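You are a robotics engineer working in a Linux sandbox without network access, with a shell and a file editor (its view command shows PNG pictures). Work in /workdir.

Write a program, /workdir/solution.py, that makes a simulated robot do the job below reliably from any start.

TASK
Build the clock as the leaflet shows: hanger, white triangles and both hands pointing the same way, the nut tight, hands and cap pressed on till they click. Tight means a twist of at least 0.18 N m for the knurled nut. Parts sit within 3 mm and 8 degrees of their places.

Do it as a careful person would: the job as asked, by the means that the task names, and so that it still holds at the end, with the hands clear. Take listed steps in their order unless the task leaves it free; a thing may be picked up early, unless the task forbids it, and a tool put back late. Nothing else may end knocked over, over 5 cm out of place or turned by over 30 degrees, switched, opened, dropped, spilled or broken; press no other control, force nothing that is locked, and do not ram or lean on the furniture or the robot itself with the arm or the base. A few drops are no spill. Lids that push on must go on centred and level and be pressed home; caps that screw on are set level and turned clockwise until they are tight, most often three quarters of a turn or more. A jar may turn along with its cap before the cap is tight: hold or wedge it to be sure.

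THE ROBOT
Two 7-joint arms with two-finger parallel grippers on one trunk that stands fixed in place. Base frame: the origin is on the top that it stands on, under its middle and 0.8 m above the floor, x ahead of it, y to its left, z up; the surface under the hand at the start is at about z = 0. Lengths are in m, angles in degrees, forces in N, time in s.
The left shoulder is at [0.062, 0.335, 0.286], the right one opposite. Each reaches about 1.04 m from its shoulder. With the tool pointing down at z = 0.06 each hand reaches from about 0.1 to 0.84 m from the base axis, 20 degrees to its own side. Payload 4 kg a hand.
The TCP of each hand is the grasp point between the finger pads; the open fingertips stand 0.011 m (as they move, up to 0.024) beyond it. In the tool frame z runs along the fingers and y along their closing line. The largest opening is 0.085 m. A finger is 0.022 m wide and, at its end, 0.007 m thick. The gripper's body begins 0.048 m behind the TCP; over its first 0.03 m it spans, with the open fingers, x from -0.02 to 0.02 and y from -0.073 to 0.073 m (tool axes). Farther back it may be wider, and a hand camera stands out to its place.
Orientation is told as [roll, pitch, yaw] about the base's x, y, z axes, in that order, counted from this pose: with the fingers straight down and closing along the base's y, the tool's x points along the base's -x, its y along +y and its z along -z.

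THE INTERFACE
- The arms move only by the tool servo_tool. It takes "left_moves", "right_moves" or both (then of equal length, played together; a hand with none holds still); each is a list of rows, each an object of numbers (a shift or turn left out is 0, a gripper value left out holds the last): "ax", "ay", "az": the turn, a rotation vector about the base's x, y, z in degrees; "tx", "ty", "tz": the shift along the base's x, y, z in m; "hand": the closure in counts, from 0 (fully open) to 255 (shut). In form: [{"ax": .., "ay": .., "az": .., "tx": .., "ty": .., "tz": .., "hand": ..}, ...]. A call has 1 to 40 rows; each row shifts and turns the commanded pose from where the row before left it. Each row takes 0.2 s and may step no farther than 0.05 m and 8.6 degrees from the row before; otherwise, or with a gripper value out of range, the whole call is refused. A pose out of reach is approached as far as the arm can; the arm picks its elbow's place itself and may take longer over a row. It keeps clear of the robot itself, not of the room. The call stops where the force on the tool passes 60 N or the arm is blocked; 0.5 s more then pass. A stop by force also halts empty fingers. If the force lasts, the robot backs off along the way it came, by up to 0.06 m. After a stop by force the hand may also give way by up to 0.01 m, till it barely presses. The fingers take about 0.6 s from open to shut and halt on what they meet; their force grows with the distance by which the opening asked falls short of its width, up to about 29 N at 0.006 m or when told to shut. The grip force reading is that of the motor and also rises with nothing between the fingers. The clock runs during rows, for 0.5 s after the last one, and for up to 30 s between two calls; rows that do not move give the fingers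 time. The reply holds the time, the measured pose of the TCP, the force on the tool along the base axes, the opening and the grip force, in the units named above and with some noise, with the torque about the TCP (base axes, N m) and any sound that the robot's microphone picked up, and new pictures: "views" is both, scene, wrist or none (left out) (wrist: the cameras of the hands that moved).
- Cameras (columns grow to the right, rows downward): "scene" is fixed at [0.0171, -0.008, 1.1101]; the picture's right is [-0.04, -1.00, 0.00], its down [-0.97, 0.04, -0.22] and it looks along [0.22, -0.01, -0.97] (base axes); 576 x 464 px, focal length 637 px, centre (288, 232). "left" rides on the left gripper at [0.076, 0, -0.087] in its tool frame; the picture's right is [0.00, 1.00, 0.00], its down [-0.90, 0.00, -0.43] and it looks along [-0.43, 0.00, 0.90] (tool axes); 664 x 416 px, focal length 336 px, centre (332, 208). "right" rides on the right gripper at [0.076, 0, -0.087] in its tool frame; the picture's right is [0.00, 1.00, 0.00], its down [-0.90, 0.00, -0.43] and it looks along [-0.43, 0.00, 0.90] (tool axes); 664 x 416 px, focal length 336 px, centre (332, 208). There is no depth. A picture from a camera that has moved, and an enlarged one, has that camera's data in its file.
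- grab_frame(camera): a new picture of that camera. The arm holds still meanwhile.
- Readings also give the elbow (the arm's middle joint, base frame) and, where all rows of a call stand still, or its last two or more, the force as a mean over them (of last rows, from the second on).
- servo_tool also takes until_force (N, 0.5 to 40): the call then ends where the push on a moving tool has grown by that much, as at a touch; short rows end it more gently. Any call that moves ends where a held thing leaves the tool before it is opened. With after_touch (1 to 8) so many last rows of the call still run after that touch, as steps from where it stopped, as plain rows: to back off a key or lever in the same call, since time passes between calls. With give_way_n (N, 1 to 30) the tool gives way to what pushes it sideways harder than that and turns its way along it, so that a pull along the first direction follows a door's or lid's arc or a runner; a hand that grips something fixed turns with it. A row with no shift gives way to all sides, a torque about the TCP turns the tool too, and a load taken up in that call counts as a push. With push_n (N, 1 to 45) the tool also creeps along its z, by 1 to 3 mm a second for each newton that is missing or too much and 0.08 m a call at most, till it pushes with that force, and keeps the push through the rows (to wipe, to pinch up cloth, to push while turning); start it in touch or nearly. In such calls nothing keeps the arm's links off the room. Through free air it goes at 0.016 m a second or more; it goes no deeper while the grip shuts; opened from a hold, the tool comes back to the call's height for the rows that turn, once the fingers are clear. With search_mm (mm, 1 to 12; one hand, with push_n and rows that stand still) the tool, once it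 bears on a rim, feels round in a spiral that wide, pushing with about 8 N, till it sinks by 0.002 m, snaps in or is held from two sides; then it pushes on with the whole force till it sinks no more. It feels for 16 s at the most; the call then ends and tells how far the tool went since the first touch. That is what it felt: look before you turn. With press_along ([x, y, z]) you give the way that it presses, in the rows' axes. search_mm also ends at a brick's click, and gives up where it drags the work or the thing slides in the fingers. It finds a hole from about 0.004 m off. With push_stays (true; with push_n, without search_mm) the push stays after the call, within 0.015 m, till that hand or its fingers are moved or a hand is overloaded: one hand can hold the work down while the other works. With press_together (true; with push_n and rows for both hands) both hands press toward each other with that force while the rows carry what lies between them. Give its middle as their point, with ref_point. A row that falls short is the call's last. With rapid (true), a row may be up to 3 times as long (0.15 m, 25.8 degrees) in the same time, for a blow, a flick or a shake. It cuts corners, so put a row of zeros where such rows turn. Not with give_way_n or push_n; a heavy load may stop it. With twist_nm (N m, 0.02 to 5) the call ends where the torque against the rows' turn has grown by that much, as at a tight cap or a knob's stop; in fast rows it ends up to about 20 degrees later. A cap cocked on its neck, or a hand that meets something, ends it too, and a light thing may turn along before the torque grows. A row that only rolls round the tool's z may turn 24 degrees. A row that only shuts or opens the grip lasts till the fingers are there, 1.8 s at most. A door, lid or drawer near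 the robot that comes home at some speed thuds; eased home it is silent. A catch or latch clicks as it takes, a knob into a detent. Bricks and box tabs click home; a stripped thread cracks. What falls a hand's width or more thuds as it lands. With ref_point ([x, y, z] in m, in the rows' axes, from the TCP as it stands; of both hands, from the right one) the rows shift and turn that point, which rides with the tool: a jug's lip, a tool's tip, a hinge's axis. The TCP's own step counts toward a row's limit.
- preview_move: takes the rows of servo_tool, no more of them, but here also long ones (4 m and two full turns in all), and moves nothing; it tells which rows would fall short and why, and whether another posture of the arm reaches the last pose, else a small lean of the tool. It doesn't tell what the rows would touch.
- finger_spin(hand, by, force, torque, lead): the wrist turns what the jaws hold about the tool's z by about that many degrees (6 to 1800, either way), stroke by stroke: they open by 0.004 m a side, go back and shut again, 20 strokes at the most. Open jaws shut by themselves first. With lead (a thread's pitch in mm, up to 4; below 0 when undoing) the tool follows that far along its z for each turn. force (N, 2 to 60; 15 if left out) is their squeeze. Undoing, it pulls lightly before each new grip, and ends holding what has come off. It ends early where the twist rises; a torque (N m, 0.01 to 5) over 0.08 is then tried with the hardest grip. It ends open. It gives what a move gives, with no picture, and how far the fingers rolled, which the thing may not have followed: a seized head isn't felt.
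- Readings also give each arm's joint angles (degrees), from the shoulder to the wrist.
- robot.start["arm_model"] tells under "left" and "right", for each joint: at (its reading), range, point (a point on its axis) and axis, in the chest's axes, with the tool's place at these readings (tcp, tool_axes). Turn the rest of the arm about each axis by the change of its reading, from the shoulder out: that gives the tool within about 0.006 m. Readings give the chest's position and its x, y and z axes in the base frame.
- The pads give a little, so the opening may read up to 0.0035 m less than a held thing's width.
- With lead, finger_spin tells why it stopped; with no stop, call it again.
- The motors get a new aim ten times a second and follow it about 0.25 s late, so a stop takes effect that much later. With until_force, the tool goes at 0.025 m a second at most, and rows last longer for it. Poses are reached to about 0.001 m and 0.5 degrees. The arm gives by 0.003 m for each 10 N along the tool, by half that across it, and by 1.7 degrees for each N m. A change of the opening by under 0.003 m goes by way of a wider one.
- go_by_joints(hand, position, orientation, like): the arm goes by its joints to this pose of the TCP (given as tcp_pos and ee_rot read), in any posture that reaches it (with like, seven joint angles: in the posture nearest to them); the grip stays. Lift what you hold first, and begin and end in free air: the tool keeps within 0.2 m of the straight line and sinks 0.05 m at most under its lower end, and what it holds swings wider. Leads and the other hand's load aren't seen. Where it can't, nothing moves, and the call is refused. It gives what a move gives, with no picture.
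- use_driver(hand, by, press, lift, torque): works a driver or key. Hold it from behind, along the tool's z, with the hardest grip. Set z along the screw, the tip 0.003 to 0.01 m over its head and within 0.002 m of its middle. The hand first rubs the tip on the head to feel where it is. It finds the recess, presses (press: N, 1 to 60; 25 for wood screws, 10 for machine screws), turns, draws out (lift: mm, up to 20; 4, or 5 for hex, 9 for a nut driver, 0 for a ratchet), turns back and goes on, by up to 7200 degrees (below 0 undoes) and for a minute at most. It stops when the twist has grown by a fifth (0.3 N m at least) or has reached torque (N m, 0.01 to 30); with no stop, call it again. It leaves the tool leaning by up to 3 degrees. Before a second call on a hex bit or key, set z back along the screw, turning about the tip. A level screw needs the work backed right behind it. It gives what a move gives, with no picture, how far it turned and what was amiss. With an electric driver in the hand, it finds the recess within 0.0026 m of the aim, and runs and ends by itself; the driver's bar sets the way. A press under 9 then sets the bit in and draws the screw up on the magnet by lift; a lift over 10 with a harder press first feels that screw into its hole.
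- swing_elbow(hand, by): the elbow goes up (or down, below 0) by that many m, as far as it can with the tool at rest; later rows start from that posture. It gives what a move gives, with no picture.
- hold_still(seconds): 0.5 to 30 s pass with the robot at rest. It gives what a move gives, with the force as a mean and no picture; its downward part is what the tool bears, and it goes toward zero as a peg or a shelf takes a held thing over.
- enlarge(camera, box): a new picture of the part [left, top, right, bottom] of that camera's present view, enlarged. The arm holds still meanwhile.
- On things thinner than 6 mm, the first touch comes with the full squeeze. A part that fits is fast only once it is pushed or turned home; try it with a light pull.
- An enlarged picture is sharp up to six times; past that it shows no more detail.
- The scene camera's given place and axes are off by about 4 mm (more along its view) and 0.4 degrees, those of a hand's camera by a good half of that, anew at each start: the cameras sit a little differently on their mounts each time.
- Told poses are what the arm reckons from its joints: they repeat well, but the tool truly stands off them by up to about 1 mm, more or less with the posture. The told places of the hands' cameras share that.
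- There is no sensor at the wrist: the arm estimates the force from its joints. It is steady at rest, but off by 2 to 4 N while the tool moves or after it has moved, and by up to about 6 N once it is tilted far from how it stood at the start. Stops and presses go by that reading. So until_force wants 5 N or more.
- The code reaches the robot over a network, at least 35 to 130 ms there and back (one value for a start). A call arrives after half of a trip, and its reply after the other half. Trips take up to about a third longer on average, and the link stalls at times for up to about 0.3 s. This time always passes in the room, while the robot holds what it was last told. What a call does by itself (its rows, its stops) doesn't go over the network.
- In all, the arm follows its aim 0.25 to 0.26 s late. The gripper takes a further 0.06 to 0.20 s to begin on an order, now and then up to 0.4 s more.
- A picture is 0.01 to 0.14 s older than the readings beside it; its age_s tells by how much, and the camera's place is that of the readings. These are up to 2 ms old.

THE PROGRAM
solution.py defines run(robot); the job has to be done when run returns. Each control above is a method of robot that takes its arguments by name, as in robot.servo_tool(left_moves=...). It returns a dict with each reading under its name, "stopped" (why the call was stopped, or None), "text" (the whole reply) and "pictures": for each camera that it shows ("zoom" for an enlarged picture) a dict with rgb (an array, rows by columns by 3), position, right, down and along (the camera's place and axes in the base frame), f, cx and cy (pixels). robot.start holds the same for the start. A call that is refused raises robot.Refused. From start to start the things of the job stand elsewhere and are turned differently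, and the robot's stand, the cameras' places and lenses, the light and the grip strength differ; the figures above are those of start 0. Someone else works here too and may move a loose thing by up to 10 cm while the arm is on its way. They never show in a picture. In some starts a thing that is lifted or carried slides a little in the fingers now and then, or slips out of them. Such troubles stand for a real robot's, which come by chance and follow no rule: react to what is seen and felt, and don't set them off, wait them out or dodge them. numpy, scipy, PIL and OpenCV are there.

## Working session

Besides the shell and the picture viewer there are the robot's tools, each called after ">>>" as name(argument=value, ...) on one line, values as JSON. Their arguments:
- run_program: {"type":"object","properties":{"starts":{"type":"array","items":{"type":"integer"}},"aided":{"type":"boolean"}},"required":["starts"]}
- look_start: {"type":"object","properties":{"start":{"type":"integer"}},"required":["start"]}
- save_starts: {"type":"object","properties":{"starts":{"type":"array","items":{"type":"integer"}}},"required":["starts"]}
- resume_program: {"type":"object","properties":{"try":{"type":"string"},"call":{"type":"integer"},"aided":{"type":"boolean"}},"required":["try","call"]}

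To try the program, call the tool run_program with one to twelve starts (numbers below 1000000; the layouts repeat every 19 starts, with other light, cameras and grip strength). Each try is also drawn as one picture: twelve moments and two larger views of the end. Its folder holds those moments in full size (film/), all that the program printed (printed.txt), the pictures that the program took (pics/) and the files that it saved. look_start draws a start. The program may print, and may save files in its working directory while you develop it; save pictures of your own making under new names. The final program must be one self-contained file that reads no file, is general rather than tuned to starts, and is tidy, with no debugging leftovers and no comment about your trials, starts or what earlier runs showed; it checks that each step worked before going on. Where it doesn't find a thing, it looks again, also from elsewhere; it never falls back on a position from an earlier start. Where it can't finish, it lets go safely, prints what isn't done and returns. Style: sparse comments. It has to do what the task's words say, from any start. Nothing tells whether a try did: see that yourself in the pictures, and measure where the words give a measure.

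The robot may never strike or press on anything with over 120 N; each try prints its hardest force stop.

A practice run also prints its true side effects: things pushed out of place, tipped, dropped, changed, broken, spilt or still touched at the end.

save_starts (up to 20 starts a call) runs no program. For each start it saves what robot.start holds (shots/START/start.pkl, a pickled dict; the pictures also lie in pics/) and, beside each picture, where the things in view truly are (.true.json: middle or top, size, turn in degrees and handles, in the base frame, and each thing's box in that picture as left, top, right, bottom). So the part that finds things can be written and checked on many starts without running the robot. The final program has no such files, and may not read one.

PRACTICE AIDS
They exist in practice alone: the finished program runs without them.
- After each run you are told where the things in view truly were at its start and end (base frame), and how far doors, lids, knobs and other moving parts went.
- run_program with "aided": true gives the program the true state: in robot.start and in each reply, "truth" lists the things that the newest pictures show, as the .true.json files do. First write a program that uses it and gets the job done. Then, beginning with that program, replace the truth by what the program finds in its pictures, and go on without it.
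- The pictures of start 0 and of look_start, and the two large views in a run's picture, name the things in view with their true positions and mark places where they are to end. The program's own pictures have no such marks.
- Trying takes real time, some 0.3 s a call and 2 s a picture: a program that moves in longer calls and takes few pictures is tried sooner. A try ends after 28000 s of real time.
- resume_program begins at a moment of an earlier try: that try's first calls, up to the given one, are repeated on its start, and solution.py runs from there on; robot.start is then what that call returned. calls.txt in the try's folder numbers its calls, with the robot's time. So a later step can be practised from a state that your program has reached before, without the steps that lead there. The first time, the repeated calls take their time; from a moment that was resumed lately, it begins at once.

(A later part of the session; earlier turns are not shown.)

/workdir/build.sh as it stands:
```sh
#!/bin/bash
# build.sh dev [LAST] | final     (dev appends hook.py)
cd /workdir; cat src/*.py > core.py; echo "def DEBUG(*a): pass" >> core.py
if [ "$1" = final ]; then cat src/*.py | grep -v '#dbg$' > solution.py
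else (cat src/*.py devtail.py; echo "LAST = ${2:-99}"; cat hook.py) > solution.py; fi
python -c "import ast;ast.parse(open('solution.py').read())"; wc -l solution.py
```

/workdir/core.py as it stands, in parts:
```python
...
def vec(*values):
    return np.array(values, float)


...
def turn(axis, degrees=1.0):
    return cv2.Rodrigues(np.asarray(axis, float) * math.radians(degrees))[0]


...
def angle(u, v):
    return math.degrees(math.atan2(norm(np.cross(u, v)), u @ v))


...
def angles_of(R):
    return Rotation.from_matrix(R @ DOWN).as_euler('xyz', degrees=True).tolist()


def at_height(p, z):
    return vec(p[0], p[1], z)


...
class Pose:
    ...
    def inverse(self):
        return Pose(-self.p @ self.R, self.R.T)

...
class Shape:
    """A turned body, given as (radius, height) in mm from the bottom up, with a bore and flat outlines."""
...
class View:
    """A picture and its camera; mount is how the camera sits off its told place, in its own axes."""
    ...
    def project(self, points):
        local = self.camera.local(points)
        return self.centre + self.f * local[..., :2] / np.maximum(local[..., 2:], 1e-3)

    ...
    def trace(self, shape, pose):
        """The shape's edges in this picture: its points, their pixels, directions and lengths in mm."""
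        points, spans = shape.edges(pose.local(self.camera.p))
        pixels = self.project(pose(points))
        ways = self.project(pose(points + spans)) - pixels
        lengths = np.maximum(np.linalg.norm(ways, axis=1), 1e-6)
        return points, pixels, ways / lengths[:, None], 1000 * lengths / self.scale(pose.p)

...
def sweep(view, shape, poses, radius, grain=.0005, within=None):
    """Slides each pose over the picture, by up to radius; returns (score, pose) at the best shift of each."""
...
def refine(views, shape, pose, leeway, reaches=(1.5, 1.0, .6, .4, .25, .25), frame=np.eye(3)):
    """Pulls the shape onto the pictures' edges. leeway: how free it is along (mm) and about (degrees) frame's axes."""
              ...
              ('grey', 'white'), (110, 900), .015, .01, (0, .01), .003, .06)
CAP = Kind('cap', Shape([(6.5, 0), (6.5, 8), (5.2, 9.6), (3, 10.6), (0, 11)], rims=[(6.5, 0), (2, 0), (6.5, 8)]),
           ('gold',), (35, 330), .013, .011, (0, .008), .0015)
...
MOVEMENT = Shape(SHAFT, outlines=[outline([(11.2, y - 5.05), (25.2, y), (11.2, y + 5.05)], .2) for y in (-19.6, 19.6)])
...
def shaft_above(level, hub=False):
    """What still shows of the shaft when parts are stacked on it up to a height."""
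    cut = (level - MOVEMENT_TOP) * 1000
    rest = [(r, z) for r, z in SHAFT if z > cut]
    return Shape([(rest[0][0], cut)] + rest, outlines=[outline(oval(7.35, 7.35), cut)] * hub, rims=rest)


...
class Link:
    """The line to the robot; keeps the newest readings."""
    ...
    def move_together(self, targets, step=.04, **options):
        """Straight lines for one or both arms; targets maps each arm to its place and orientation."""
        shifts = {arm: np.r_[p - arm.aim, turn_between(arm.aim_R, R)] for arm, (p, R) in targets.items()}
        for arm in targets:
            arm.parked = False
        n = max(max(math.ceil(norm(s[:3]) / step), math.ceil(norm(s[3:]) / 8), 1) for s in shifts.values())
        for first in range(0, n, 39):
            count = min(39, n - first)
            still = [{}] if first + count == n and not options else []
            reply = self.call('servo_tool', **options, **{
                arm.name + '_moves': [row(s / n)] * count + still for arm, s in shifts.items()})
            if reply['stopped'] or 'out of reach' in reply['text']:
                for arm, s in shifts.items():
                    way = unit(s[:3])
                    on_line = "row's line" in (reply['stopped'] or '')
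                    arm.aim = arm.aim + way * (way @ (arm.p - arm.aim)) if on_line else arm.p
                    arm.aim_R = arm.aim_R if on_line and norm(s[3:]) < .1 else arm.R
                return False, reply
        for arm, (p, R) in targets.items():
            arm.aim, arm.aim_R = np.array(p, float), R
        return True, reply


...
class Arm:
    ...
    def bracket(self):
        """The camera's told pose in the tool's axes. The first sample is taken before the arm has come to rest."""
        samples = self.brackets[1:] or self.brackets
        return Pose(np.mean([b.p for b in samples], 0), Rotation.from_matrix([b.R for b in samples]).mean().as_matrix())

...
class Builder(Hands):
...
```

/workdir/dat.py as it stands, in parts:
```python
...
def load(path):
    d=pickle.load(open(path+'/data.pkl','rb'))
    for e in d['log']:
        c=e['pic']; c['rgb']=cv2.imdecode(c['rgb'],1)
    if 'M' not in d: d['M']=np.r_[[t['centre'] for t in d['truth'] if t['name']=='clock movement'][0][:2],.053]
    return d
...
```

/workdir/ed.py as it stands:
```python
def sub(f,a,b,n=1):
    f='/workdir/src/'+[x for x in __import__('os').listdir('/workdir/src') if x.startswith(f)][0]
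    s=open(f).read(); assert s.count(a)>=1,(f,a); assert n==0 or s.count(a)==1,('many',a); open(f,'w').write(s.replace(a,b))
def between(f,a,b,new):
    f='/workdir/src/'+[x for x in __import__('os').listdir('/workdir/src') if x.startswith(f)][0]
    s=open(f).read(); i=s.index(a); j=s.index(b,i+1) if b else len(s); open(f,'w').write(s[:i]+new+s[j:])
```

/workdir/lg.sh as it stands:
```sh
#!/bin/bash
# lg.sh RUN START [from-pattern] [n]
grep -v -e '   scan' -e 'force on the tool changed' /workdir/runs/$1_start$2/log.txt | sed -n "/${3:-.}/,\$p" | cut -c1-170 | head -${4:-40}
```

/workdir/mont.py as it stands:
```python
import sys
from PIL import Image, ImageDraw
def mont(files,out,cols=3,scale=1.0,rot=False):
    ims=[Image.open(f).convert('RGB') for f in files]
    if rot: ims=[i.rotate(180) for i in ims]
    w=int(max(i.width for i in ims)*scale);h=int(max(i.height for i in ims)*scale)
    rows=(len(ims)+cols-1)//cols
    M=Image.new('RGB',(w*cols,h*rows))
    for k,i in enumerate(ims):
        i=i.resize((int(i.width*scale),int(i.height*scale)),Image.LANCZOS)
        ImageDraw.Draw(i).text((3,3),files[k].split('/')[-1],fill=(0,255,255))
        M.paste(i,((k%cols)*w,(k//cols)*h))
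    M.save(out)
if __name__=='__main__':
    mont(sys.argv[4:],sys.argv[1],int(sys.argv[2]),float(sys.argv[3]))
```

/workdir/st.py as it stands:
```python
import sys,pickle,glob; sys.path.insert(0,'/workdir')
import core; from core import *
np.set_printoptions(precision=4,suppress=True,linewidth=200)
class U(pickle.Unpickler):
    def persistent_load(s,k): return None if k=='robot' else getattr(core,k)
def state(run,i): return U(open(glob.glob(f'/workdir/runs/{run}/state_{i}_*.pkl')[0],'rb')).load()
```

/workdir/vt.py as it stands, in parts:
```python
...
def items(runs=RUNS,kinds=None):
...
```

```bash
cd /workdir; rm runs/02[567]_start10/state_*; grep -v 'stop servo' runs/027_start10/log.txt | sed 's/stud //g' | cut -c1-150 | head -110
```

```text
stud2 (0, 0, 0.5) held [ 0.7 -0.4 -1.4] 91.1 face 334 42 62 t0 | 333 130 67 t0 | 392 42 67 t0 | 336 -46 67 t0 | 276 41 67 t0
      free [ 1.  -0.3 -1. ] 91.0 face 334 42 62 t0 | 333 130 67 t0 | 392 42 67 t0 | 336 -46 67 t0 | 276 41 67 t0
stud2 (0, 0, 1) held [ 1.2  1.  -2.2] 91.2 face 334 42 62 t0 | 333 130 67 t0 | 392 42 67 t0 | 336 -47 69 t0 | 276 40 67 t0
      free [ 1.6  1.1 -1.5] 91.2 face 334 42 62 t0 | 333 130 67 t0 | 392 42 67 t0 | 336 -47 67 t0 | 276 40 67 t0
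stud2 (0, 0, 1.5) held [1.4 0.5 0.4] 91.9 face 334 41 62 t0 | 333 130 67 t0 | 392 42 67 t0 | 336 -47 69 t0 | 276 40 67 t0
      free [ 1.5  0.1 -0.1] 91.8 face 334 41 62 t0 | 333 130 67 t0 | 392 42 67 t0 | 336 -47 67 t0 | 276 40 67 t0
stud2 (0, 0, 2) held [-0.4 -0.1 -0.9] 92.1 face 334 42 62 t0 | 333 130 67 t0 | 392 42 67 t0 | 336 -46 69 t0 | 276 40 67 t0
      free [-0.9  0.5 -0.6] 92.0 face 334 42 62 t0 | 333 130 67 t0 | 392 42 67 t0 | 336 -46 67 t0 | 276 40 67 t0
stud2 (0, 0, 3) held [ 0.8  2.1 -2. ] 93.3 face 334 42 62 t0 | 333 130 67 t0 | 392 42 67 t0 | 336 -47 70 t0 | 276 40 67 t0
      free [ 0.7  2.1 -1.4] 93.3 face 334 42 62 t0 | 333 130 67 t0 | 392 42 67 t0 | 337 -47 67 t0 | 276 40 67 t0
stud2 (0, 0, 4) held [ 1.4  0.3 -0.3] 94.3 face 334 42 62 t0 | 333 130 67 t0 | 392 42 67 t0 | 336 -47 71 t0 | 276 40 67 t0
      free [1.2 0.4 0.1] 94.3 face 334 42 62 t0 | 333 130 67 t0 | 392 42 67 t0 | 336 -46 67 t0 | 276 40 67 t0
stud2 (0.5, 0.5, 2) held [-0.5 -0.2 -1. ] 92.0 face 335 42 62 t0 | 332 130 67 t0 | 392 43 67 t0 | 337 -46 68 t0 | 276 40 67 t0
      free [ 1.  -0.5 -1.1] 92.3 face 335 42 62 t0 | 333 130 67 t0 | 392 43 67 t0 | 337 -46 67 t0 | 276 40 67 t0
stud2 (-0.5, 0, 1) held [ 0.  -0.5  0.5] 91.5 face 334 42 62 t0 | 333 130 67 t0 | 392 43 67 t0 | 336 -46 68 t1 | 276 40 67 t0
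      free [-0.2  0.4  0.6] 91.5 face 334 42 62 t0 | 333 130 67 t0 | 392 43 67 t0 | 336 -46 67 t0 | 276 40 67 t0
stud2 (0, 0, -0.5) held [0.6 1.4 0.6] 90.4 face 334 42 62 t0 | 333 130 67 t0 | 392 43 67 t0 | 336 -46 67 t0 | 276 40 67 t0
      free [0.7 1.1 0.4] 90.4 face 334 42 62 t0 | 333 130 67 t0 | 392 43 67 t0 | 336 -46 67 t0 | 276 40 67 t0
stud3 (0, 0, 1) held [ 1.1 -0.8 -1.2] 91.4 face 334 42 62 t0 | 333 130 67 t0 | 392 43 67 t0 | 336 -46 67 t0 | 277 40 68 t0
      free [ 0.9 -1.  -1.5] 91.4 face 334 42 62 t0 | 333 130 67 t0 | 392 43 67 t0 | 336 -46 67 t0 | 277 40 67 t0
stud3 (0, 0, 2) held [1.2 0.1 0. ] 92.2 face 334 42 62 t0 | 333 130 67 t0 | 392 43 67 t0 | 336 -46 67 t0 | 276 41 69 t0
      free [ 1.5 -0.4  0.5] 92.1 face 334 42 62 t0 | 333 130 67 t0 | 392 43 67 t0 | 336 -46 67 t0 | 276 41 67 t0
stud3 (0, 0, 3) held [0.3 0.9 0.4] 93.4 face 334 42 62 t0 | 333 130 67 t0 | 392 43 67 t0 | 336 -46 67 t0 | 276 41 70 t0
      free [0.2 0.5 0.1] 93.4 face 334 42 62 t0 | 333 130 67 t0 | 392 43 67 t0 | 336 -46 67 t0 | 276 41 67 t0
stud3 (0.7, 0, 1.5) held [0.3 0.1 0.5] 92.1 face 334 42 62 t0 | 333 130 67 t0 | 392 43 67 t0 | 336 -46 67 t0 | 277 41 68 t0
      free [ 1.  -0.4 -0.2] 92.0 face 334 42 62 t0 | 333 130 67 t0 | 392 43 67 t0 | 336 -46 67 t0 | 277 40 67 t0
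stud3 (0, 0, -0.5) held [1.8 0.9 0.1] 90.7 face 334 42 62 t0 | 333 130 67 t0 | 392 43 67 t0 | 336 -46 67 t0 | 276 40 67 t1
      free [ 0.4  0.9 -0.2] 89.8 face 334 42 62 t0 | 333 130 67 t0 | 392 43 67 t0 | 336 -46 67 t0 | 276 41 67 t0
stud3 (0, 0, -1) held [ 0.8 -0.2  0.9] 90.6 face 334 42 62 t0 | 333 130 67 t0 | 392 43 67 t0 | 336 -46 67 t0 | 276 41 67 t0
      free [ 1.2 -0.9 -1.5] 89.6 face 334 42 62 t0 | 333 130 67 t0 | 392 43 67 t0 | 336 -46 67 t0 | 276 41 67 t0
stud3 (0, 0, -1.5) held [ 0.3 -0.9  1.9] 90.5 face 334 42 62 t0 | 333 130 67 t0 | 392 43 67 t0 | 336 -46 67 t0 | 276 41 67 t0
      free [ 0.  -1.1  0. ] 89.2 face 334 42 62 t0 | 333 130 67 t0 | 392 43 67 t0 | 336 -46 67 t0 | 276 41 67 t0
stud3 (0, 0, -2.5) held [-0.4 -1.9  2.7] 90.0 face 334 42 62 t1 | 333 130 67 t1 | 392 43 68 t1 | 335 -46 67 t1 | 276 41 67 t0
      free [ 1.  -0.1  0. ] 88.5 face 334 42 62 t0 | 333 130 67 t0 | 359 -34 72 t90 | 276 41 67 t0
stud2 (0, 0, -1) held [ 0.6 -0.6 -1.4] 89.6 face 334 42 62 t0 | 333 130 67 t0 | 439 -42 16 t90 | 276 41 67 t0
      free [ 0.8  0.3 -1.5] 89.5 face 334 42 62 t0 | 333 130 67 t0 | 439 -42 16 t90 | 276 41 67 t0
stud2 (0, 0, -1.5) held [0.6 1.4 0.2] 88.6 face 334 42 62 t0 | 333 130 67 t0 | 439 -42 16 t90 | 276 41 67 t0
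      free [-0.1  0.9 -0.8] 88.6 face 334 42 62 t0 | 334 129 67 t0 | 439 -42 16 t90 | 277 41 67 t0
stud2 (0, 0, -2) held [ 1.3  0.5 -1. ] 88.6 face 334 42 62 t0 | 333 129 67 t0 | 439 -42 16 t90 | 277 41 67 t0
      free [-0.3  0.9 -1.8] 88.3 face 335 41 62 t0 | 335 129 67 t0 | 439 -42 16 t90 | 277 42 67 t0
DONE exp 1072.8 360 cpu 2
  grasp minute hand right cost 0.5 direct True slant 0 yaw 51 open 0.028 p [0.0778 0.1536 0.0269]
   spot minute hand [0.0778 0.1529 0.    ] s0.96 t0
  grasp minute hand right cost 0.3 direct True slant 0 yaw 51 open 0.028 p [0.0778 0.1529 0.0269]
   spot minute hand [0.0776 0.1528 0.    ] s0.89 t0
   gripped gap 0.0148 force 20.7 at [ 0.0006  0.0002 -0.0003]
   hand minute hand was [-0.3  0.  26.6] steady [-1.7 -0.5 26.7] s0.82 free [-2.  -0.5 27.2] s0.83 turn 0.3 gap 0.0148
   shaft [0.04 0.   0.  ] yaw 0.17 s0.74
   hand minute hand was [-1.7 -0.5 26.7] steady [-1.7 -0.6 26.8] s0.76 free [-2.2 -0.6 27.6] s0.81 turn 0.6 gap 0.0148
   stir True from [ 0.11 -0.4 ] at -3.2 F [ 2.1 -2.2 -0.7] gap 0.0148
   insert (0, 0) short -1.8 rise 0.0 off [ 0.71 -1.  ] F [-0.4 -1.7  0.8] gap 0.0148 ['snap']
  seated minute hand off [-0.9  0.3 -0.1] yaw 10.7 tilt 0.1 [0.93 0.25 0.26 0.2  0.1 ]
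  grasp minute hand right cost 2.8 direct True slant 0 yaw 103 open 0.028 p [0.3333 0.0415 0.1145]
   spot minute hand [0.3336 0.0412 0.0876] s0.76 t0
  grasp minute hand right cost 3.4 direct True slant 0 yaw 11 open 0.028 p [0.3336 0.0412 0.1145]
   spot minute hand [0.3335 0.0414 0.0876] s0.84 t0
  grasp minute hand right cost 2.5 direct True slant 0 yaw 11 open 0.028 p [0.3335 0.0414 0.1145]
   spot minute hand [0.3334 0.0414 0.0876] s0.88 t0
   gripped gap 0.0148 force 21.1 at [ 0.0001 -0.0001  0.    ]
   hand minute hand was [ 0.1 -0.  26.9] steady [ 0.3 -0.4 26.2] s0.81 free [ 0.1 -0.4 26.2] s0.82 turn 2.0 gap 0.0148
   shaft [-7.02 -6.9  -0.  ] yaw 0.17 s0.11
   hand minute hand was [ 0.3 -0.4 26.2] steady [ 0.4 -0.5 26. ] s0.84 free [ 0.9 -0.4 25.7] s0.82 turn 2.5 gap 0.0148
   stir True from [0.03 0.36] at -3.2 F [ 0.2  0.7 -2.7] gap 0.0148
   insert (0, 0) short 10.1 rise 0.0 off [-0.17  0.16] F [ 1.1  0.  -2.6] gap 0.0148 []
   hand minute hand was [ 0.4 -0.5 26. ] steady [ 0.4 -0.5 25.9] s0.82 free [ 0.9 -0.5 25.6] s0.82 turn 2.9 gap 0.0148
   stir True from [0.42 0.06] at -3.1 F [ 0.7  0.5 -1.9] gap 0.0148
   insert (1, 0) short 10.3 rise 0.0 off [ 0.22 -0.44] F [ 1.4  1.1 -2.1] gap 0.0148 []
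   hand minute hand was [ 0.4 -0.5 25.9] steady [ 0.4 -0.5 25.9] s0.82 free [ 0.8 -0.5 25.6] s0.81 turn 2.8 gap 0.0148
   stir True from [-0.1  -0.33] at -3.3 F [ 1.3  0.6 -3.3] gap 0.0148
   insert (-1, 0) short 10.2 rise 0.0 off [0.1  0.17] F [ 1.8 -0.9 -2. ] gap 0.0148 []
   hand minute hand was [ 0.4 -0.5 25.9] steady [ 0.5 -0.4 25.8] s0.81 free [ 0.9 -0.5 25.5] s0.81 turn 2.8 gap 0.0148
   stir True from [0.58 0.39] at -3.0 F [ 0.3 -1.7 -2.6] gap 0.0148
   insert (0, 1) short 10.4 rise 0.0 off [0.08 0.29] F [ 1.2 -0.1 -3.2] gap 0.0148 []
   hand minute hand was [ 0.5 -0.4 25.8] steady [ 0.4 -0.5 25.9] s0.82 free [ 0.9 -0.5 25.6] s0.81 turn 2.8 gap 0.0148
   stir True from [0.05 0.23] at -3.0 F [-0.5  1.1 -4.1] gap 0.0148
   insert (0, -1) short 10.4 rise 0.0 off [0.15 0.73] F [ 0.9  0.6 -2.9] gap 0.0148 []
   hand minute hand was [ 0.4 -0.5 25.9] steady [ 0.4 -0.4 25.9] s0.83 free [ 0.8 -0.5 25.6] s0.81 turn 2.8 gap 0.0148
   stir True from [-0.01 -0.41] at -3.5 F [-0.3 -0.1 -3.5] gap 0.0148
   insert (1.8, 0) short 10.2 rise 0.0 off [-0.31 -0.41] F [ 0.4  1.3 -4. ] gap 0.0148 []
   hand minute hand was [ 0.4 -0.4 25.9] steady [ 0.5 -0.5 25.9] s0.81 free [ 1.  -0.5 25.5] s0.80 turn 3.0 gap 0.0148
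   stir True from [-0.8  -0.26] at -3.4 F [-0.8  1.  -1.3] gap 0.0148
   insert (-1.8, 0) short 10.4 rise 0.0 off [ 0.2  -0.26] F [-0.2  0.8 -2.5] gap 0.0148 []
   hand minute hand was [ 0.5 -0.5 25.9] steady [ 0.4 -0.5 25.9] s0.82 free [ 0.8 -0.5 25.6] s0.81 turn 2.6 gap 0.0148
   stir True from [ 0.37 -0.03] at -3.5 F [-0.9 -0.4 -4.1] gap 0.0148
   insert (1, 1.3) short 10.5 rise 0.0 off [-0.13  0.17] F [-0.2  0.2 -2.7] gap 0.0148 []
   hand minute hand was [ 0.4 -0.5 25.9] steady [ 0.4 -0.5 25.9] s0.82 free [ 0.9 -0.5 25.6] s0.81 turn 2.9 gap 0.0148
   stir True from [-0.38  0.17] at -2.7 F [-0.7  0.6 -2.1] gap 0.0148
   insert (-1, -1.3) short 10.2 rise 0.0 off [0.02 0.47] F [-0.7 -0.8 -2.7] gap 0.0148 []
   hand minute hand was [ 0.4 -0.5 25.9] steady [ 0.4 -0.5 25.9] s0.81 free [ 0.8 -0.5 25.6] s0.81 turn 2.7 gap 0.0148
   stir True from [0.29 0.18] at -2.7 F [ 1.6  0.2 -3.6] gap 0.0148
   insert (-1, 1.3) short 10.2 rise 0.0 off [0.49 0.28] F [ 0.  -0.3 -3.2] gap 0.0148 []
   hand minute hand was [ 0.4 -0.5 25.9] steady [ 0.4 -0.5 25.9] s0.82 free [ 0.8 -0.5 25.7] s0.81 turn 2.8 gap 0.0148
   stir True from [-0.2   0.53] at -3.6 F [-0.7  2.4 -3.6] gap 0.0148
   insert (1, -1.3) short 10.3 rise 0.0 off [0.5  0.93] F [-0.7 -0.1 -3.2] gap 0.0148 []
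   hand minute hand was [ 0.4 -0.5 25.9] steady [ 0.4 -0.5 26. ] s0.83 free [ 0.9 -0.5 25.6] s0.81 turn 3.0 gap 0.0148
  set down minute hand [ 0.216  -0.0375  0.0578] tilt 0 short 0.0488
  grasp minute hand right cost 0.1 direct True slant 0 yaw -0 open 0.028 p [ 0.2162 -0.0376  0.0847]
   spot minute hand [ 0.2157 -0.037   0.0653] s0.74 t8
  grasp minute hand right cost 0.9 direct True slant 8 yaw 0 open 0.028 p [ 0.2194 -0.0372  0.0919]
   spot minute hand [ 0.2152 -0.0369  0.0627] s0.76 t7
   gripped gap 0.0148 force 20.1 at [ 0.0005 -0.0002  0.0003]
   hand minute hand was [-0.4  0.  27.3] steady [-0.3 -0.4 27.9] s0.77 free [ 0.  -0.4 28. ] s0.80 turn 3.1 gap 0.0148
   shaft [-7.98  7.32  0.  ] yaw 0.17 s0.13
   hand minute hand was [-0.3 -0.4 27.9] steady [-0.7 -0.3 28.2] s0.81 free [ 0.1 -0.4 27.9] s0.82 turn 4.5 gap 0.0148
   stir True from [-0.37 -0.09] at -2.6 F [ 0.3 -0.2 -1. ] gap 0.0148
   insert (0, 0) short -2.7 rise 0.0 off [ 0.33 -0.19] F [-0.8  0.1  0.7] gap 0.0148 []
   press short -6.7 F [-0.5  1.2 -1. ] []
  seated minute hand off [-0.9  0.3  0.1] yaw 2.1 tilt 0.0 [0.17 0.17 0.21 0.17 0.15]
   scan minute hand [0.29  0.399 0.012] s0.58 g27 t138
   scan minute hand [ 0.351 -0.197  0.012] s0.30 g-12 t65
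```

```bash
cd /workdir
d=runs/027_start10/dbg; ls $d | head -14 | grep jpg | tr '\n' ' '; python mont.py v/m.png 2 .8 $d/003*.jpg $d/004*.jpg $d/005*.jpg $d/006*.jpg
```

```text
001_spot.jpg 002_spot.jpg 003_hand.jpg 004_shaft.jpg 005_hand.jpg 006_seated.jpg 007_spot.jpg 
```

View /workdir/v/m.png

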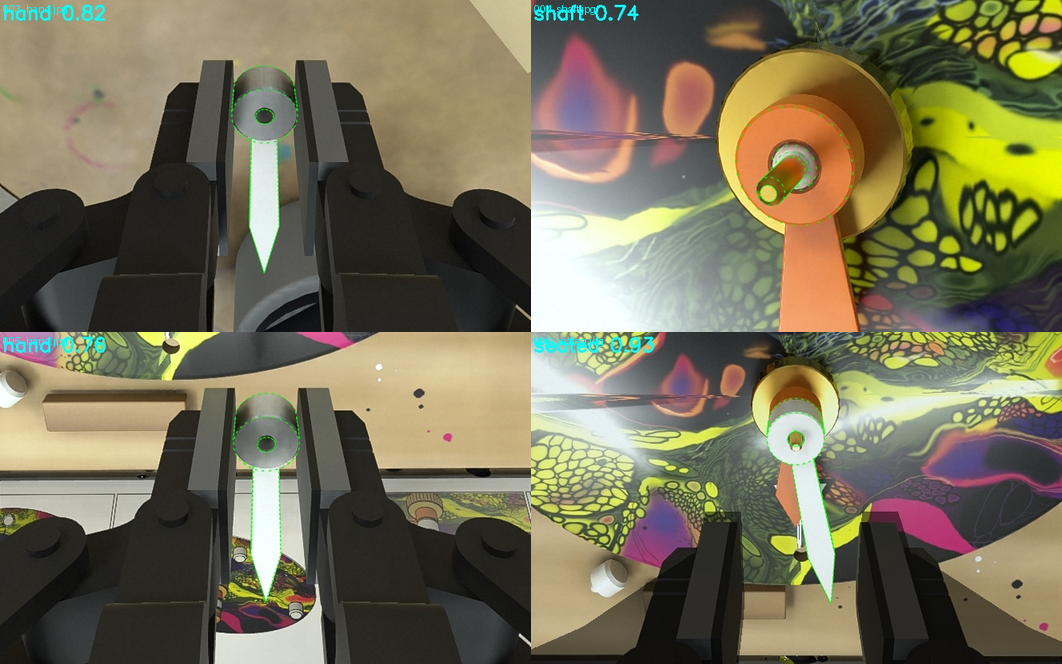

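```bash
cd /workdir; d=runs/024_start10/dbg; python - <<'E'
import pickle,cv2,numpy as np
ims=[]
for n in ('093','095','096','100','108','110'):
    d=pickle.load(open(f'/workdir/runs/024_start10/dbg/{n}_hand.pkl','rb'))
    a=cv2.imdecode(d['rgb'],1)[...,::-1]; b=cv2.imread(f'/workdir/runs/024_start10/dbg/{n}_hand.jpg')
    a=np.clip(a.astype(float)*1.5,0,255).astype(np.uint8)
    ims.append(np.vstack([a[100:320,230:430],b[100:320,230:430]]))
cv2.imwrite('/workdir/v/m.png',np.hstack(ims))
E
```

```text
(no output)
```

View /workdir/v/m.png

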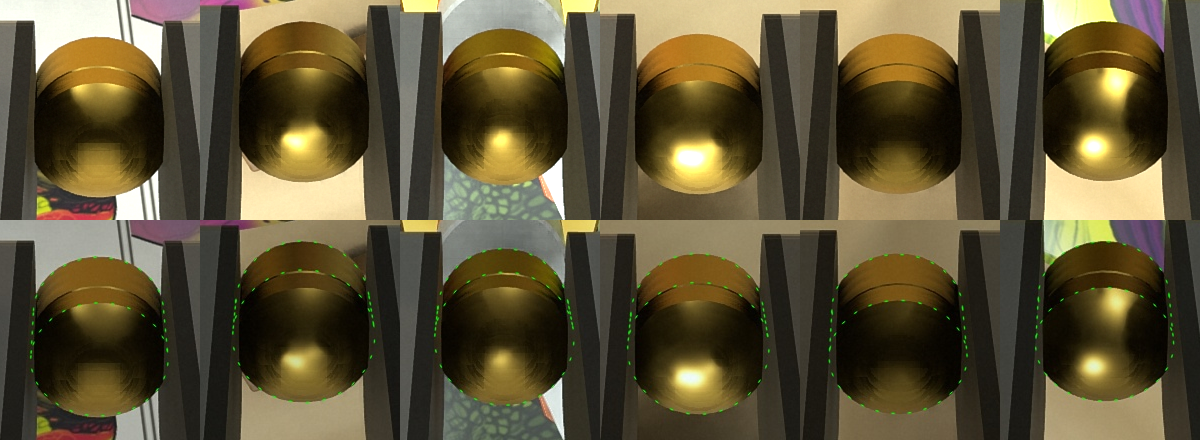

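```bash
cd /workdir; ./lg.sh 024 12 'DONE finding' 90 | tail -n +25 | grep -v '^  File\|^    ' | cut -c1-140 | head -50; cat > dv.py <<'E'
from st import *
def dv(run,name):
    d=pickle.load(open(glob.glob(f'/workdir/runs/{run}/dbg/{name}*.pkl')[0],'rb'))
    R=d['told'][1]
    v=View(dict(rgb=cv2.imdecode(d['rgb'],1),f=d['f'],cx=d['centre'][0]+.5,cy=d['centre'][1]+.5,position=d['told'][0],right=R[:,0],down=R[:,1],along=R[:,2]),np.zeros(6),d['ground'])
    v.camera=Pose(*d['camera']); v.hidden=cv2.imdecode(d['hidden'],0); return v,Pose(*d['pose'])
E
python - <<'E'
from dv import *
b=state('024_start6',6)
for p in b.bench.parts: print(p.kind.name,p.pose.p,round(p.pose.tilt),p.placed)
print(b.bench.frame.p)
E
d=runs/024_start12/dbg; ls $d/*.jpg | tail -3;  python mont.py v/m.png 3 .6 $d/003*.jpg $d/005*.jpg $d/006*.jpg $d/007*.jpg $(ls $d/*.jpg | tail -2)
```

```text
   insert (0, 1) short 29.4 rise 0.0 off [0.87 0.73] F [ 0.  -0.6  0.4] gap 0.0241 []
   bore [ 1.3 -0.4 24.3] s0.69
   hand hanger was [ 1.8 -0.4 24.7] steady [ 1.  -0.6 24.3] s0.69 free [ 1.1 -0.6 24. ] s0.67 turn 0.3 gap 0.0241
   stir False from [0.34 0.45] at 5.9 F [ 1.2 -1.2  2.1] gap 0.0241
   insert (0, -1) short 30.3 rise 0.0 off [0.54 1.15] F [-0.4 -0.3  0.9] gap 0.0241 []
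   bore [ 1.4 -0.4 24.1] s0.62
   hand hanger was [ 1.3 -0.4 24.3] steady [ 1.2 -0.6 24.1] s0.69 free [ 1.4 -0.6 23.8] s0.71 turn 0.3 gap 0.0241
   stop servo_tool stopped in row 12 (right hand): the held thing left the tool; the commanded pose is now the measured one
   stir False from [1.77 0.39] at -1.1 F [ 1.4 -0.5  0.7] gap 0.0167
   insert (1.8, 0) short -0.1 rise 0.0 off [-0.63 -0.71] F [-0.1 -1.   0.7] gap 0.0167 []
  seated hanger off [-0.7 -0.4  0. ] yaw -2.1 tilt 0.0 [0.15 0.15 0.19 0.19 0.17]
Traceback (most recent call last):
<run_path>.Failed: the hanger is nowhere to be seen

minute hand [0.1243 0.2164 0.    ] 0 False
hour hand [ 0.1434 -0.0521 -0.    ] 0 False
knurled nut [ 0.1822 -0.1158  0.    ] 0 False
stud [0.2683 0.1301 0.009 ] 0 False
cap [ 0.3751 -0.213   0.009 ] 0 False
stud [ 0.4728 -0.1403  0.009 ] 0 False
hanger [ 0.3371 -0.0083  0.0532] 0 True
rubber washer [ 0.336  -0.0083  0.0552] 0 True
stud [ 0.4156 -0.1296  0.0079] 0 False
stud [0.2556 0.1907 0.0074] 0 False
steel washer [ 0.3361 -0.0102  0.065 ] 0 True
[ 0.3357 -0.0093 -0.    ]
runs/024_start12/dbg/009_hand.jpg
runs/024_start12/dbg/010_hand.jpg
runs/024_start12/dbg/011_seated.jpg
```

View /workdir/v/m.png

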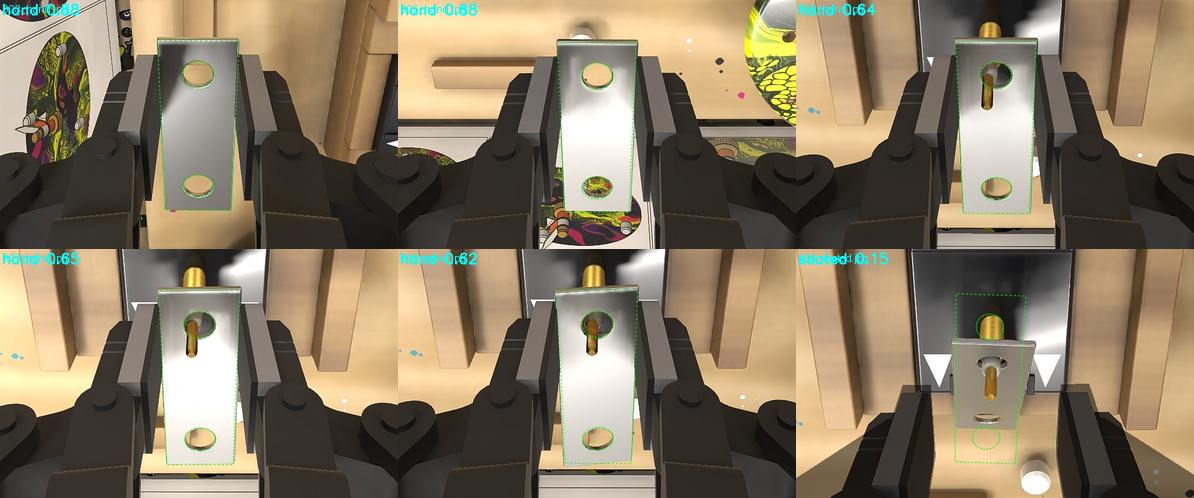

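```bash
cd /workdir; python - <<'E'
from dv import *
b=state('024_start12',1)
for a in b.arms: print(a.name,b.shaft[a].p,a.mount*[1e3,1e3,1e3,1,1,1])
v,top=dv('024_start12','004'); print('shaft',top.p)
ims=[]
for n in ('004','006','007','008','009','010','011'):
    v,pose=dv('024_start12',n)
    sh=shaft_above(.092)
    f=refine([v],sh,sweep(v,sh,[top],.004,.0002)[0][1],(2,2,.1,0,0,0),(.6,.4,.25,.2))
    print(n,'part',pose.p,round(pose.tilt,1),'tip fit',(f.pose.p-top.p)*1e3,round(f.support,2))
    im=v.rgb.copy(); _,px,_,_=v.trace(MOVEMENT,top)
    for p in px: cv2.circle(im,tuple(p.astype(int)),1,(0,255,0),-1)
    c=v.project(top(vec(0,0,.025))).astype(int); ims.append(cv2.getRectSubPix(im,(170,300),tuple(map(float,c))))
cv2.imwrite('v/m.png',np.hstack(ims)[...,::-1])
E
```

```text
left [ 0.335  -0.0608  0.    ] [-0.7289  1.4908 -3.521   0.048  -0.0637 -0.1593]
right [ 0.3343 -0.059   0.    ] [ 0.9648  0.6741 -2.3186  0.1197 -0.154   0.3407]
shaft [ 0.3341 -0.0585  0.053 ]
004 part [ 0.3341 -0.0585  0.053 ] 0.0 tip fit [ 0.0888 -0.101   0.    ] 0.77
006 part [ 0.3327 -0.0559  0.0853] 0.3 tip fit [-0.8522  0.1922  0.0002] 0.78
007 part [ 0.3333 -0.0562  0.0863] 0.2 tip fit [-0.3676  0.3174 -0.0006] 0.75
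008 part [ 0.3338 -0.0558  0.0864] 0.2 tip fit [-0.3855  0.0492  0.0001] 0.8
009 part [ 0.3342 -0.0556  0.0866] 0.2 tip fit [-0.532   0.1818 -0.0003] 0.77
010 part [ 0.3337 -0.0566  0.0864] 0.5 tip fit [-0.5919  0.4574  0.    ] 0.75
011 part [ 0.3334 -0.0589  0.053 ] 0.0 tip fit [-0.4887  0.3068 -0.0003] 0.8
```

View /workdir/v/m.png

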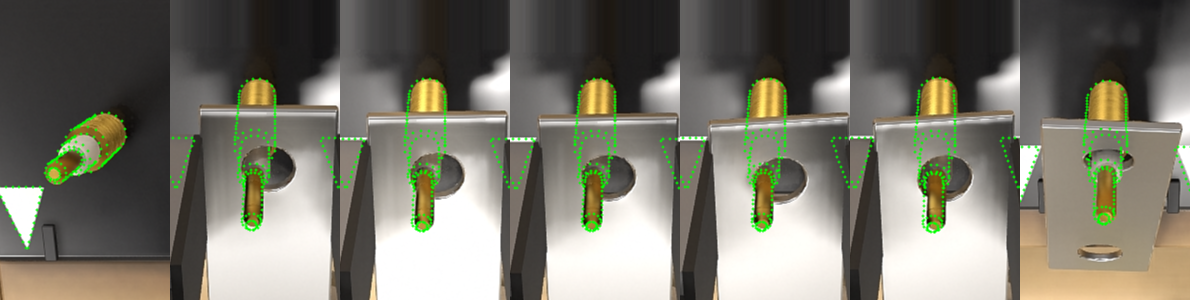

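```bash
cd /workdir; python - <<'E'
from dv import *
b=state('024_start12',1); a=b.arms[1]
v,top=dv('024_start12','004')
for n in ('003','005','006','007','008'):
    v,pose=dv('024_start12',n)
    t=v.told@a.bracket.inverse(); held=t.inverse()@pose
    place=Pose(at_height(top.p,.053),top.R)@held.inverse()
    print(n,'tool',t.p,np.round(angles_of(t.R),1),'held',held.p*1e3,'place',place.p,np.round(angles_of(place.R),1))
print(top.yaw)
E
grep -n 'stop' runs/024_start12/log.txt | cut -c1-330 | head -5
```

```text
003 tool [ 0.4514 -0.1125  0.129 ] [-0.2 -0.  90.1] held [ 4.51   -0.2831 21.1018] place [ 0.3386 -0.0582  0.0741] [-0.   0.   0.4]
005 tool [ 0.3889 -0.0288  0.1377] [0.2 0.1 0.3] held [ 2.3395 -0.6402 24.348 ] place [ 0.3372 -0.0578  0.0773] [-0.1  1.8  0.3]
006 tool [ 0.3353 -0.0554  0.1104] [-0.1  2.   0.2] held [ 1.7509 -0.5501 25.1315] place [ 0.3366 -0.0579  0.0781] [-0.1  1.8  0.1]
007 tool [ 0.3358 -0.0555  0.111 ] [-0.1  1.6  0.1] held [ 1.7457 -0.6031 24.767 ] place [ 0.3366 -0.0579  0.0777] [-0.1  1.8 -0. ]
008 tool [ 0.3363 -0.0553  0.111 ] [-0.1  1.6  0.1] held [ 1.7516 -0.4416 24.6731] place [ 0.3366 -0.058   0.0776] [-0.1  1.8 -0. ]
-0.26377478607059235
62:   stop servo_tool stopped in row 31 (right hand): the force on the tool changed by as much as was asked; the commanded pose now 
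64:   stop servo_tool stopped in row 2 (right hand): the force on the tool changed by as much as was asked; the commanded pose now l
65:   stop servo_tool stopped in row 3 (right hand): the force on the tool changed by as much as was asked; the commanded pose now l
69:   stop servo_tool stopped in row 8 (right hand): the force on the tool changed by as much as was asked; the commanded pose now l
71:   stop servo_tool stopped in row 3 (right hand): the force on the tool changed by as much as was asked; the commanded pose now l
```

```bash
cd /workdir; python - <<'E'
from ed import *
sub('c_arm',"""            if reply['stopped'] or 'out of reach' in reply['text']:
                for arm, s in shifts.items():""","""            if reply['stopped'] or 'out of reach' in reply['text']:
                if not reply['stopped']: print('   OOR', re.findall(r'.{0,70}out of reach.{0,200}', reply['text']), [a.q for a in targets])  #dbg
                for arm, s in shifts.items():""")
sub('b_kit',"rims=[(6.5, 0), (2, 0), (6.5, 8)]","rims=[(6.5, 0), (2, 0), (6.5, 5.5), (6.5, 8)]")
E
cat > hook.py <<'E'
_call = Link.call; _tr = [False]
def call(self, name, **a):
    r = _call(self, name, **a)
    if _tr[0] and name == 'servo_tool':
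        n = 'left' if 'left_moves' in a else 'right'
        rows = a[n + '_moves']
        print('   T', len(rows), np.round([1e3 * sum(x.get(k, 0) for x in rows) for k in ('tx', 'ty', 'tz')], 1), np.array(r[n + '_tcp_pos']), r[n + '_ft_force'], r[n + '_joint angles'], (r['stopped'] or '')[80:])
    return r
Link.call = call
_ins = Builder.insert
def insert(self, arm, kind, *a):
    _tr[0] = True
    try: return _ins(self, arm, kind, *a)
    finally: _tr[0] = False
Builder.insert = insert
E
./build.sh dev 2; grep -n 'hold_still' runs/024_start12/calls.txt | tail -2; python - <<'E'
from dv import *
for n in ('093','095','096','100','108','110'):
    v,pose=dv('024_start10',n)
    b=state('024_start10',14); t=v.told@b.arms[1].bracket.inverse()
    out=[]
    for z in (.024,.0255):
      for tilt in (0,10,-10):
        s=t@Pose(vec(0,0,z),turn(Y,tilt)@turn(X,180))
        f=refine([v],CAP.shape,sweep(v,CAP.shape,[s],.006)[0][1],(4,.5,3,.5,10,0),frame=t.R)
        h=t.inverse()@f.pose; out.append((round(f.gain),(h.p*1e3).round(1).tolist(),round(angle(h.axis,-Z)),round(f.support,2)))
    print(n,sorted(out)[::-1][:3])
E
```

```text
1905 solution.py
48:48 72.8 s hold_still
55:55 87.0 s hold_still
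093 [(26, [-0.2, -0.6, 25.2], 1, np.float64(0.68)), (26, [-0.2, -0.6, 25.0], 1, np.float64(0.69)), (21, [-0.3, -0.6, 24.9], 2, np.float64(0.63))]
095 [(25, [-0.1, -0.5, 25.0], 1, np.float64(0.67)), (25, [-0.1, -0.5, 25.0], 1, np.float64(0.67)), (25, [-0.2, -0.5, 25.1], 1, np.float64(0.68))]
096 [(26, [-0.7, -0.6, 25.1], 4, np.float64(0.68)), (9, [5.6, -0.9, 27.3], 8, np.float64(0.5)), (8, [6.8, -0.7, 26.2], 1, np.float64(0.49))]
100 [(31, [0.3, -0.6, 22.5], 12, np.float64(0.75)), (27, [-0.4, -0.6, 24.8], 1, np.float64(0.69)), (27, [-0.4, -0.6, 24.7], 1, np.float64(0.7))]
108 [(33, [-0.2, -0.6, 23.9], 1, np.float64(0.77)), (33, [-0.3, -0.6, 23.9], 1, np.float64(0.76)), (25, [-0.1, -0.6, 22.7], 10, np.float64(0.68))]
110 [(33, [-0.4, -0.6, 24.1], 1, np.float64(0.77)), (33, [-0.4, -0.6, 24.0], 1, np.float64(0.77)), (33, [-0.4, -0.6, 24.0], 1, np.float64(0.77))]
```

```bash
cd /workdir; python - <<'E'
from dv import *
import itertools
vs=[dv('024_start10',n) for n in ('091','092','098','099','106','107')]
def score(r,z1,z2,r3,z3,top):
    sh=Shape([(r,0),(r,z2),(r3,z3),(3,top-.4),(0,top)],rims=[(r,0),(r,z1),(r,z2)])
    return np.mean([refine([v],sh,p,(1,1,.01,0,0,0),(.5,.3,.25)).support for v,p in vs])
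x=[6.5,5.5,8,5.2,9.6,11]; best=score(*x); print(best)
for it in range(2):
  for i,st in enumerate((.1,.3,.3,.3,.3,.4)):
    for k in (-3,-2,-1,1,2,3):
        y=list(x); y[i]=round(x[i]+k*st,2); s=score(*y)
        if s>best+.002: best,bx=s,y
    if 'bx' in dir(): x=bx
  print(x,best)
v,p=vs[1]; c=v.project(p(CAP.middle)); im=cv2.getRectSubPix(v.rgb,(200,200),tuple(map(float,c)))
v,p=dv('024_start10','111'); c=v.project(p(CAP.middle)); im2=cv2.getRectSubPix(v.rgb,(200,200),tuple(map(float,c)))
cv2.imwrite('v/m.png',cv2.resize(np.hstack([im,im2]),None,fx=2,fy=2)[...,::-1])
E
```

```text
0.8855299957598182
[6.5, 4.9, 8, 5.2, 9.6, 11] 0.8887265155698909
[6.5, 4.9, 8, 5.2, 9.6, 11] 0.8887265155698909
```

View /workdir/v/m.png

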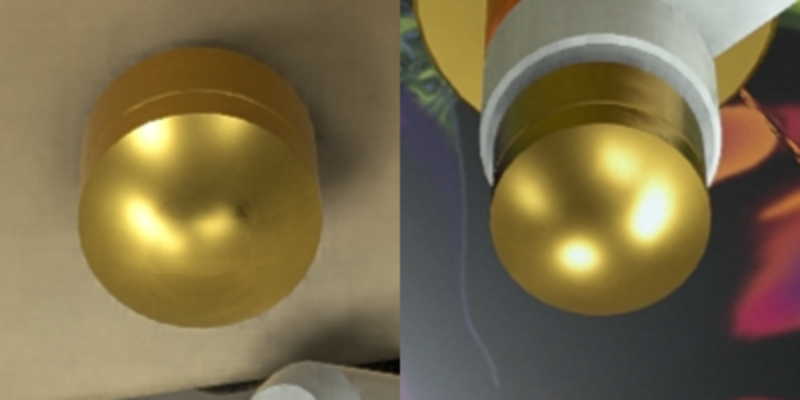

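>>> resume_program(try="024_start12", call=55)

```text
start 12: the program ran to its end; ended at 498 s after 234 calls; force stops 0; side effects: none; picture: runs/028_start12/film.png
truly, at the start (base frame, m): clock hanger middle [0.453, -0.095, 0.018], turned 0.0 degrees; rubber washer middle [0.217, 0.02, 0.019], turned -90.0 degrees; poured clock face middle [0.4, 0.14, 0.062], turned -90.0 degrees; steel washer middle [0.217, -0.045, 0.018], turned -90.0 degrees; hour stud middle [0.129, -0.163, 0.008], turned -1.0 degrees; hour stud middle [0.446, -0.2, 0.017], turned -31.0 degrees; hour stud middle [0.428, -0.039, 0.017], turned 84.0 degrees; hour stud middle [0.214, -0.181, 0.017], turned 162.0 degrees; knurled nut middle [0.303, 0.057, 0.014], turned 144.0 degrees; hour hand middle [0.02, 0.119, 0.005], turned -10.0 degrees; minute hand middle [0.123, -0.069, 0.005], turned -155.0 degrees; centre cap middle [0.134, 0.013, 0.006], turned -167.0 degrees; clock movement middle [0.335, -0.06, 0.07], turned -90.0 degrees; clock kit board middle [0.335, -0.01, 0.03], turned -90.0 degrees; clock leaflet middle [0.595, 0.0, 0.133], turned -90.0 degrees; cup of magenta paint middle [0.416, -0.322, 0.024], turned -90.0 degrees
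truly, at the end (base frame, m): clock hanger middle [0.354, -0.063, 0.063], turned -96.0 degrees; rubber washer middle [0.217, 0.02, 0.019], turned -90.0 degrees; poured clock face middle [0.4, 0.14, 0.062], turned -90.0 degrees; steel washer middle [0.217, -0.045, 0.018], turned -90.0 degrees; hour stud middle [0.129, -0.163, 0.008], turned -1.0 degrees; hour stud middle [0.446, -0.2, 0.017], turned -31.0 degrees; hour stud middle [0.428, -0.039, 0.017], turned 84.0 degrees; hour stud middle [0.214, -0.181, 0.017], turned 162.0 degrees; knurled nut middle [0.303, 0.057, 0.014], turned 144.0 degrees; hour hand middle [0.02, 0.119, 0.005], turned -10.0 degrees; minute hand middle [0.123, -0.069, 0.005], turned -155.0 degrees; centre cap middle [0.134, 0.013, 0.006], turned -167.0 degrees; wet coaster middle [0.295, 0.455, 0.063], turned 110.0 degrees; cup of black paint middle [0.235, -0.445, 0.043], turned -90.0 degrees; yoghurt pot middle [0.295, 0.455, 0.03], turned 30.0 degrees; kitchen scale tare button middle [0.204, -0.675, 0.019], slid to -0.0 (shut 0.0, open 0.002)
truly, parts that move: blower switch slides from 0 (shut) to 9 (open) mm: 0 at the start, 0 to 0 on the way, 0 at the end; kitchen scale tare button slides from 0 (shut) to 2 (open) mm: -0 at the start, -0 to -0 on the way, -0 at the end
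resumed /workdir/runs/024_start12/state_1_87.0.pkl
FAILED hanger Failed('the hanger is nowhere to be seen')
```

```bash
cd /workdir; sed -n '/shaft/,$p' runs/028_start12/log.txt | grep -v 'stop servo' | cut -c1-400 | head -30
```

```text
   shaft [-0.13  0.5  -0.01] yaw -0.33 s0.81
   bore [ 2.1 -0.6 24.6] s0.82
   hand hanger was [ 4.1 -0.3 21.7] steady [ 4.1 -0.2 21.7] s0.72 free [ 2.6 -0.4 24.6] s0.80 turn 2.0 gap 0.0241
   T 3 [-52.4 -27.4   0. ] [ 0.3368 -0.0583  0.1387] [-0.6, -0.7, -0.5] [-2.8, 55.1, -82.8, 109.0, 55.9, 73.1, 81.2] 
   T 2 [ 0.3  0.4 -3.1] [ 0.338  -0.058   0.1353] [0.8, -0.6, 0.2] [-2.6, 55.4, -82.5, 109.1, 56.3, 72.8, 81.1] 
   T 2 [ -0.6   0.1 -26. ] [ 0.3372 -0.0569  0.1094] [1.8, 0.5, 0.7] [-1.5, 57.2, -79.6, 110.9, 59.2, 69.8, 79.2] 
   T 2 [-0.  -0.6 -3. ] [ 0.3372 -0.0572  0.1093] [0.7, 0.5, 7.2] [-1.5, 57.2, -79.5, 111.0, 59.3, 69.7, 79.3] 
   T 2 [-0.  -0.4 -5.1] [ 0.3372 -0.0574  0.1089] [-0.8, -1.7, 18.4] [-1.4, 57.2, -79.4, 111.0, 59.3, 69.7, 79.3] 
   T 39 [ 0.   0.  -6.8] [ 0.3374 -0.0581  0.0948] [3.6, -0.7, 1.8] [-1.0, 58.5, -78.2, 111.8, 61.2, 68.7, 78.0] 
   stir True from [0.02 0.39] at -7.0 F [ 3.6 -0.7  1.8] gap 0.0231
   T 13 [  0.    0.  -25.9] [ 0.3376 -0.0575  0.0935] [-0.2, 2.4, -0.2] [-1.1, 58.7, -78.1, 111.8, 61.3, 68.3, 78.2] sked; the commanded pose now lies on the row's line, as far along as the tool got
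   T 10 [  0.   0. -19.] [ 0.3379 -0.0575  0.0914] [1.7, 0.6, -0.9] [-1.1, 58.7, -77.8, 112.2, 61.8, 67.7, 77.8] sked; the commanded pose now lies on the row's line, as far along as the tool got
   T 9 [  0.    0.  -16.9] [ 0.3382 -0.0575  0.091 ] [2.7, 2.6, -1.0] [-1.0, 58.6, -77.6, 112.2, 61.7, 67.6, 77.9] sked; the commanded pose now lies on the row's line, as far along as the tool got
   insert (0, 0) short 13.5 rise 0.0 off [1.02 0.29] F [ 2.7  2.6 -1. ] gap 0.0184 []
   T 2 [0.  0.  0.8] [ 0.3377 -0.0575  0.0914] [2.6, 2.8, -1.2] [-1.0, 58.6, -77.6, 112.2, 61.6, 67.6, 77.9] 
   T 1 [0. 0. 0.] [ 0.3364 -0.0584  0.0915] [-0.7, 0.0, 0.4] [-0.7, 58.4, -77.5, 112.2, 61.5, 68.0, 77.7] 
   T 3 [ 0.  0. 12.] [ 0.3371 -0.0581  0.1039] [1.1, -0.9, -0.4] [-1.2, 57.3, -78.7, 111.4, 59.8, 69.1, 78.7] 
   T 3 [ 0.   0.  46.2] [ 0.3367 -0.0583  0.1506] [0.5, -1.0, -0.1] [-3.0, 53.2, -83.0, 108.2, 54.0, 73.5, 82.3] 
  seated hanger off [-0.9 -0.6 -0. ] yaw -7.4 tilt 0.0 [0.21 0.23 0.22 0.22 0.2 ]
   scan hanger [ 0.363 -0.066  0.012] s0.00 g-1000 t11
   scan hanger [ 0.343 -0.069  0.012] s0.45 g12 t10
   scan hanger [ 0.317 -0.372  0.012] s0.00 g-1000 t3
   scan hanger [ 0.354 -0.063  0.07 ] s0.67 g67 t27
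   scan hanger [ 0.354 -0.356  0.012] s0.00 g-1000 t8
   scan hanger [ 0.337 -0.062  0.012] s0.45 g13 t12
   scan hanger [ 0.319 -0.365  0.012] s0.22 g-23 t7
   scan hanger [ 0.337 -0.084  0.012] s0.00 g-1000 t21
   scan hanger [ 0.345 -0.046  0.012] s0.44 g8 t0
   scan hanger [ 0.385 -0.027  0.012] s0.30 g-25 t2
   scan hanger [ 0.164 -0.491  0.012] s0.23 g-39 t2
```

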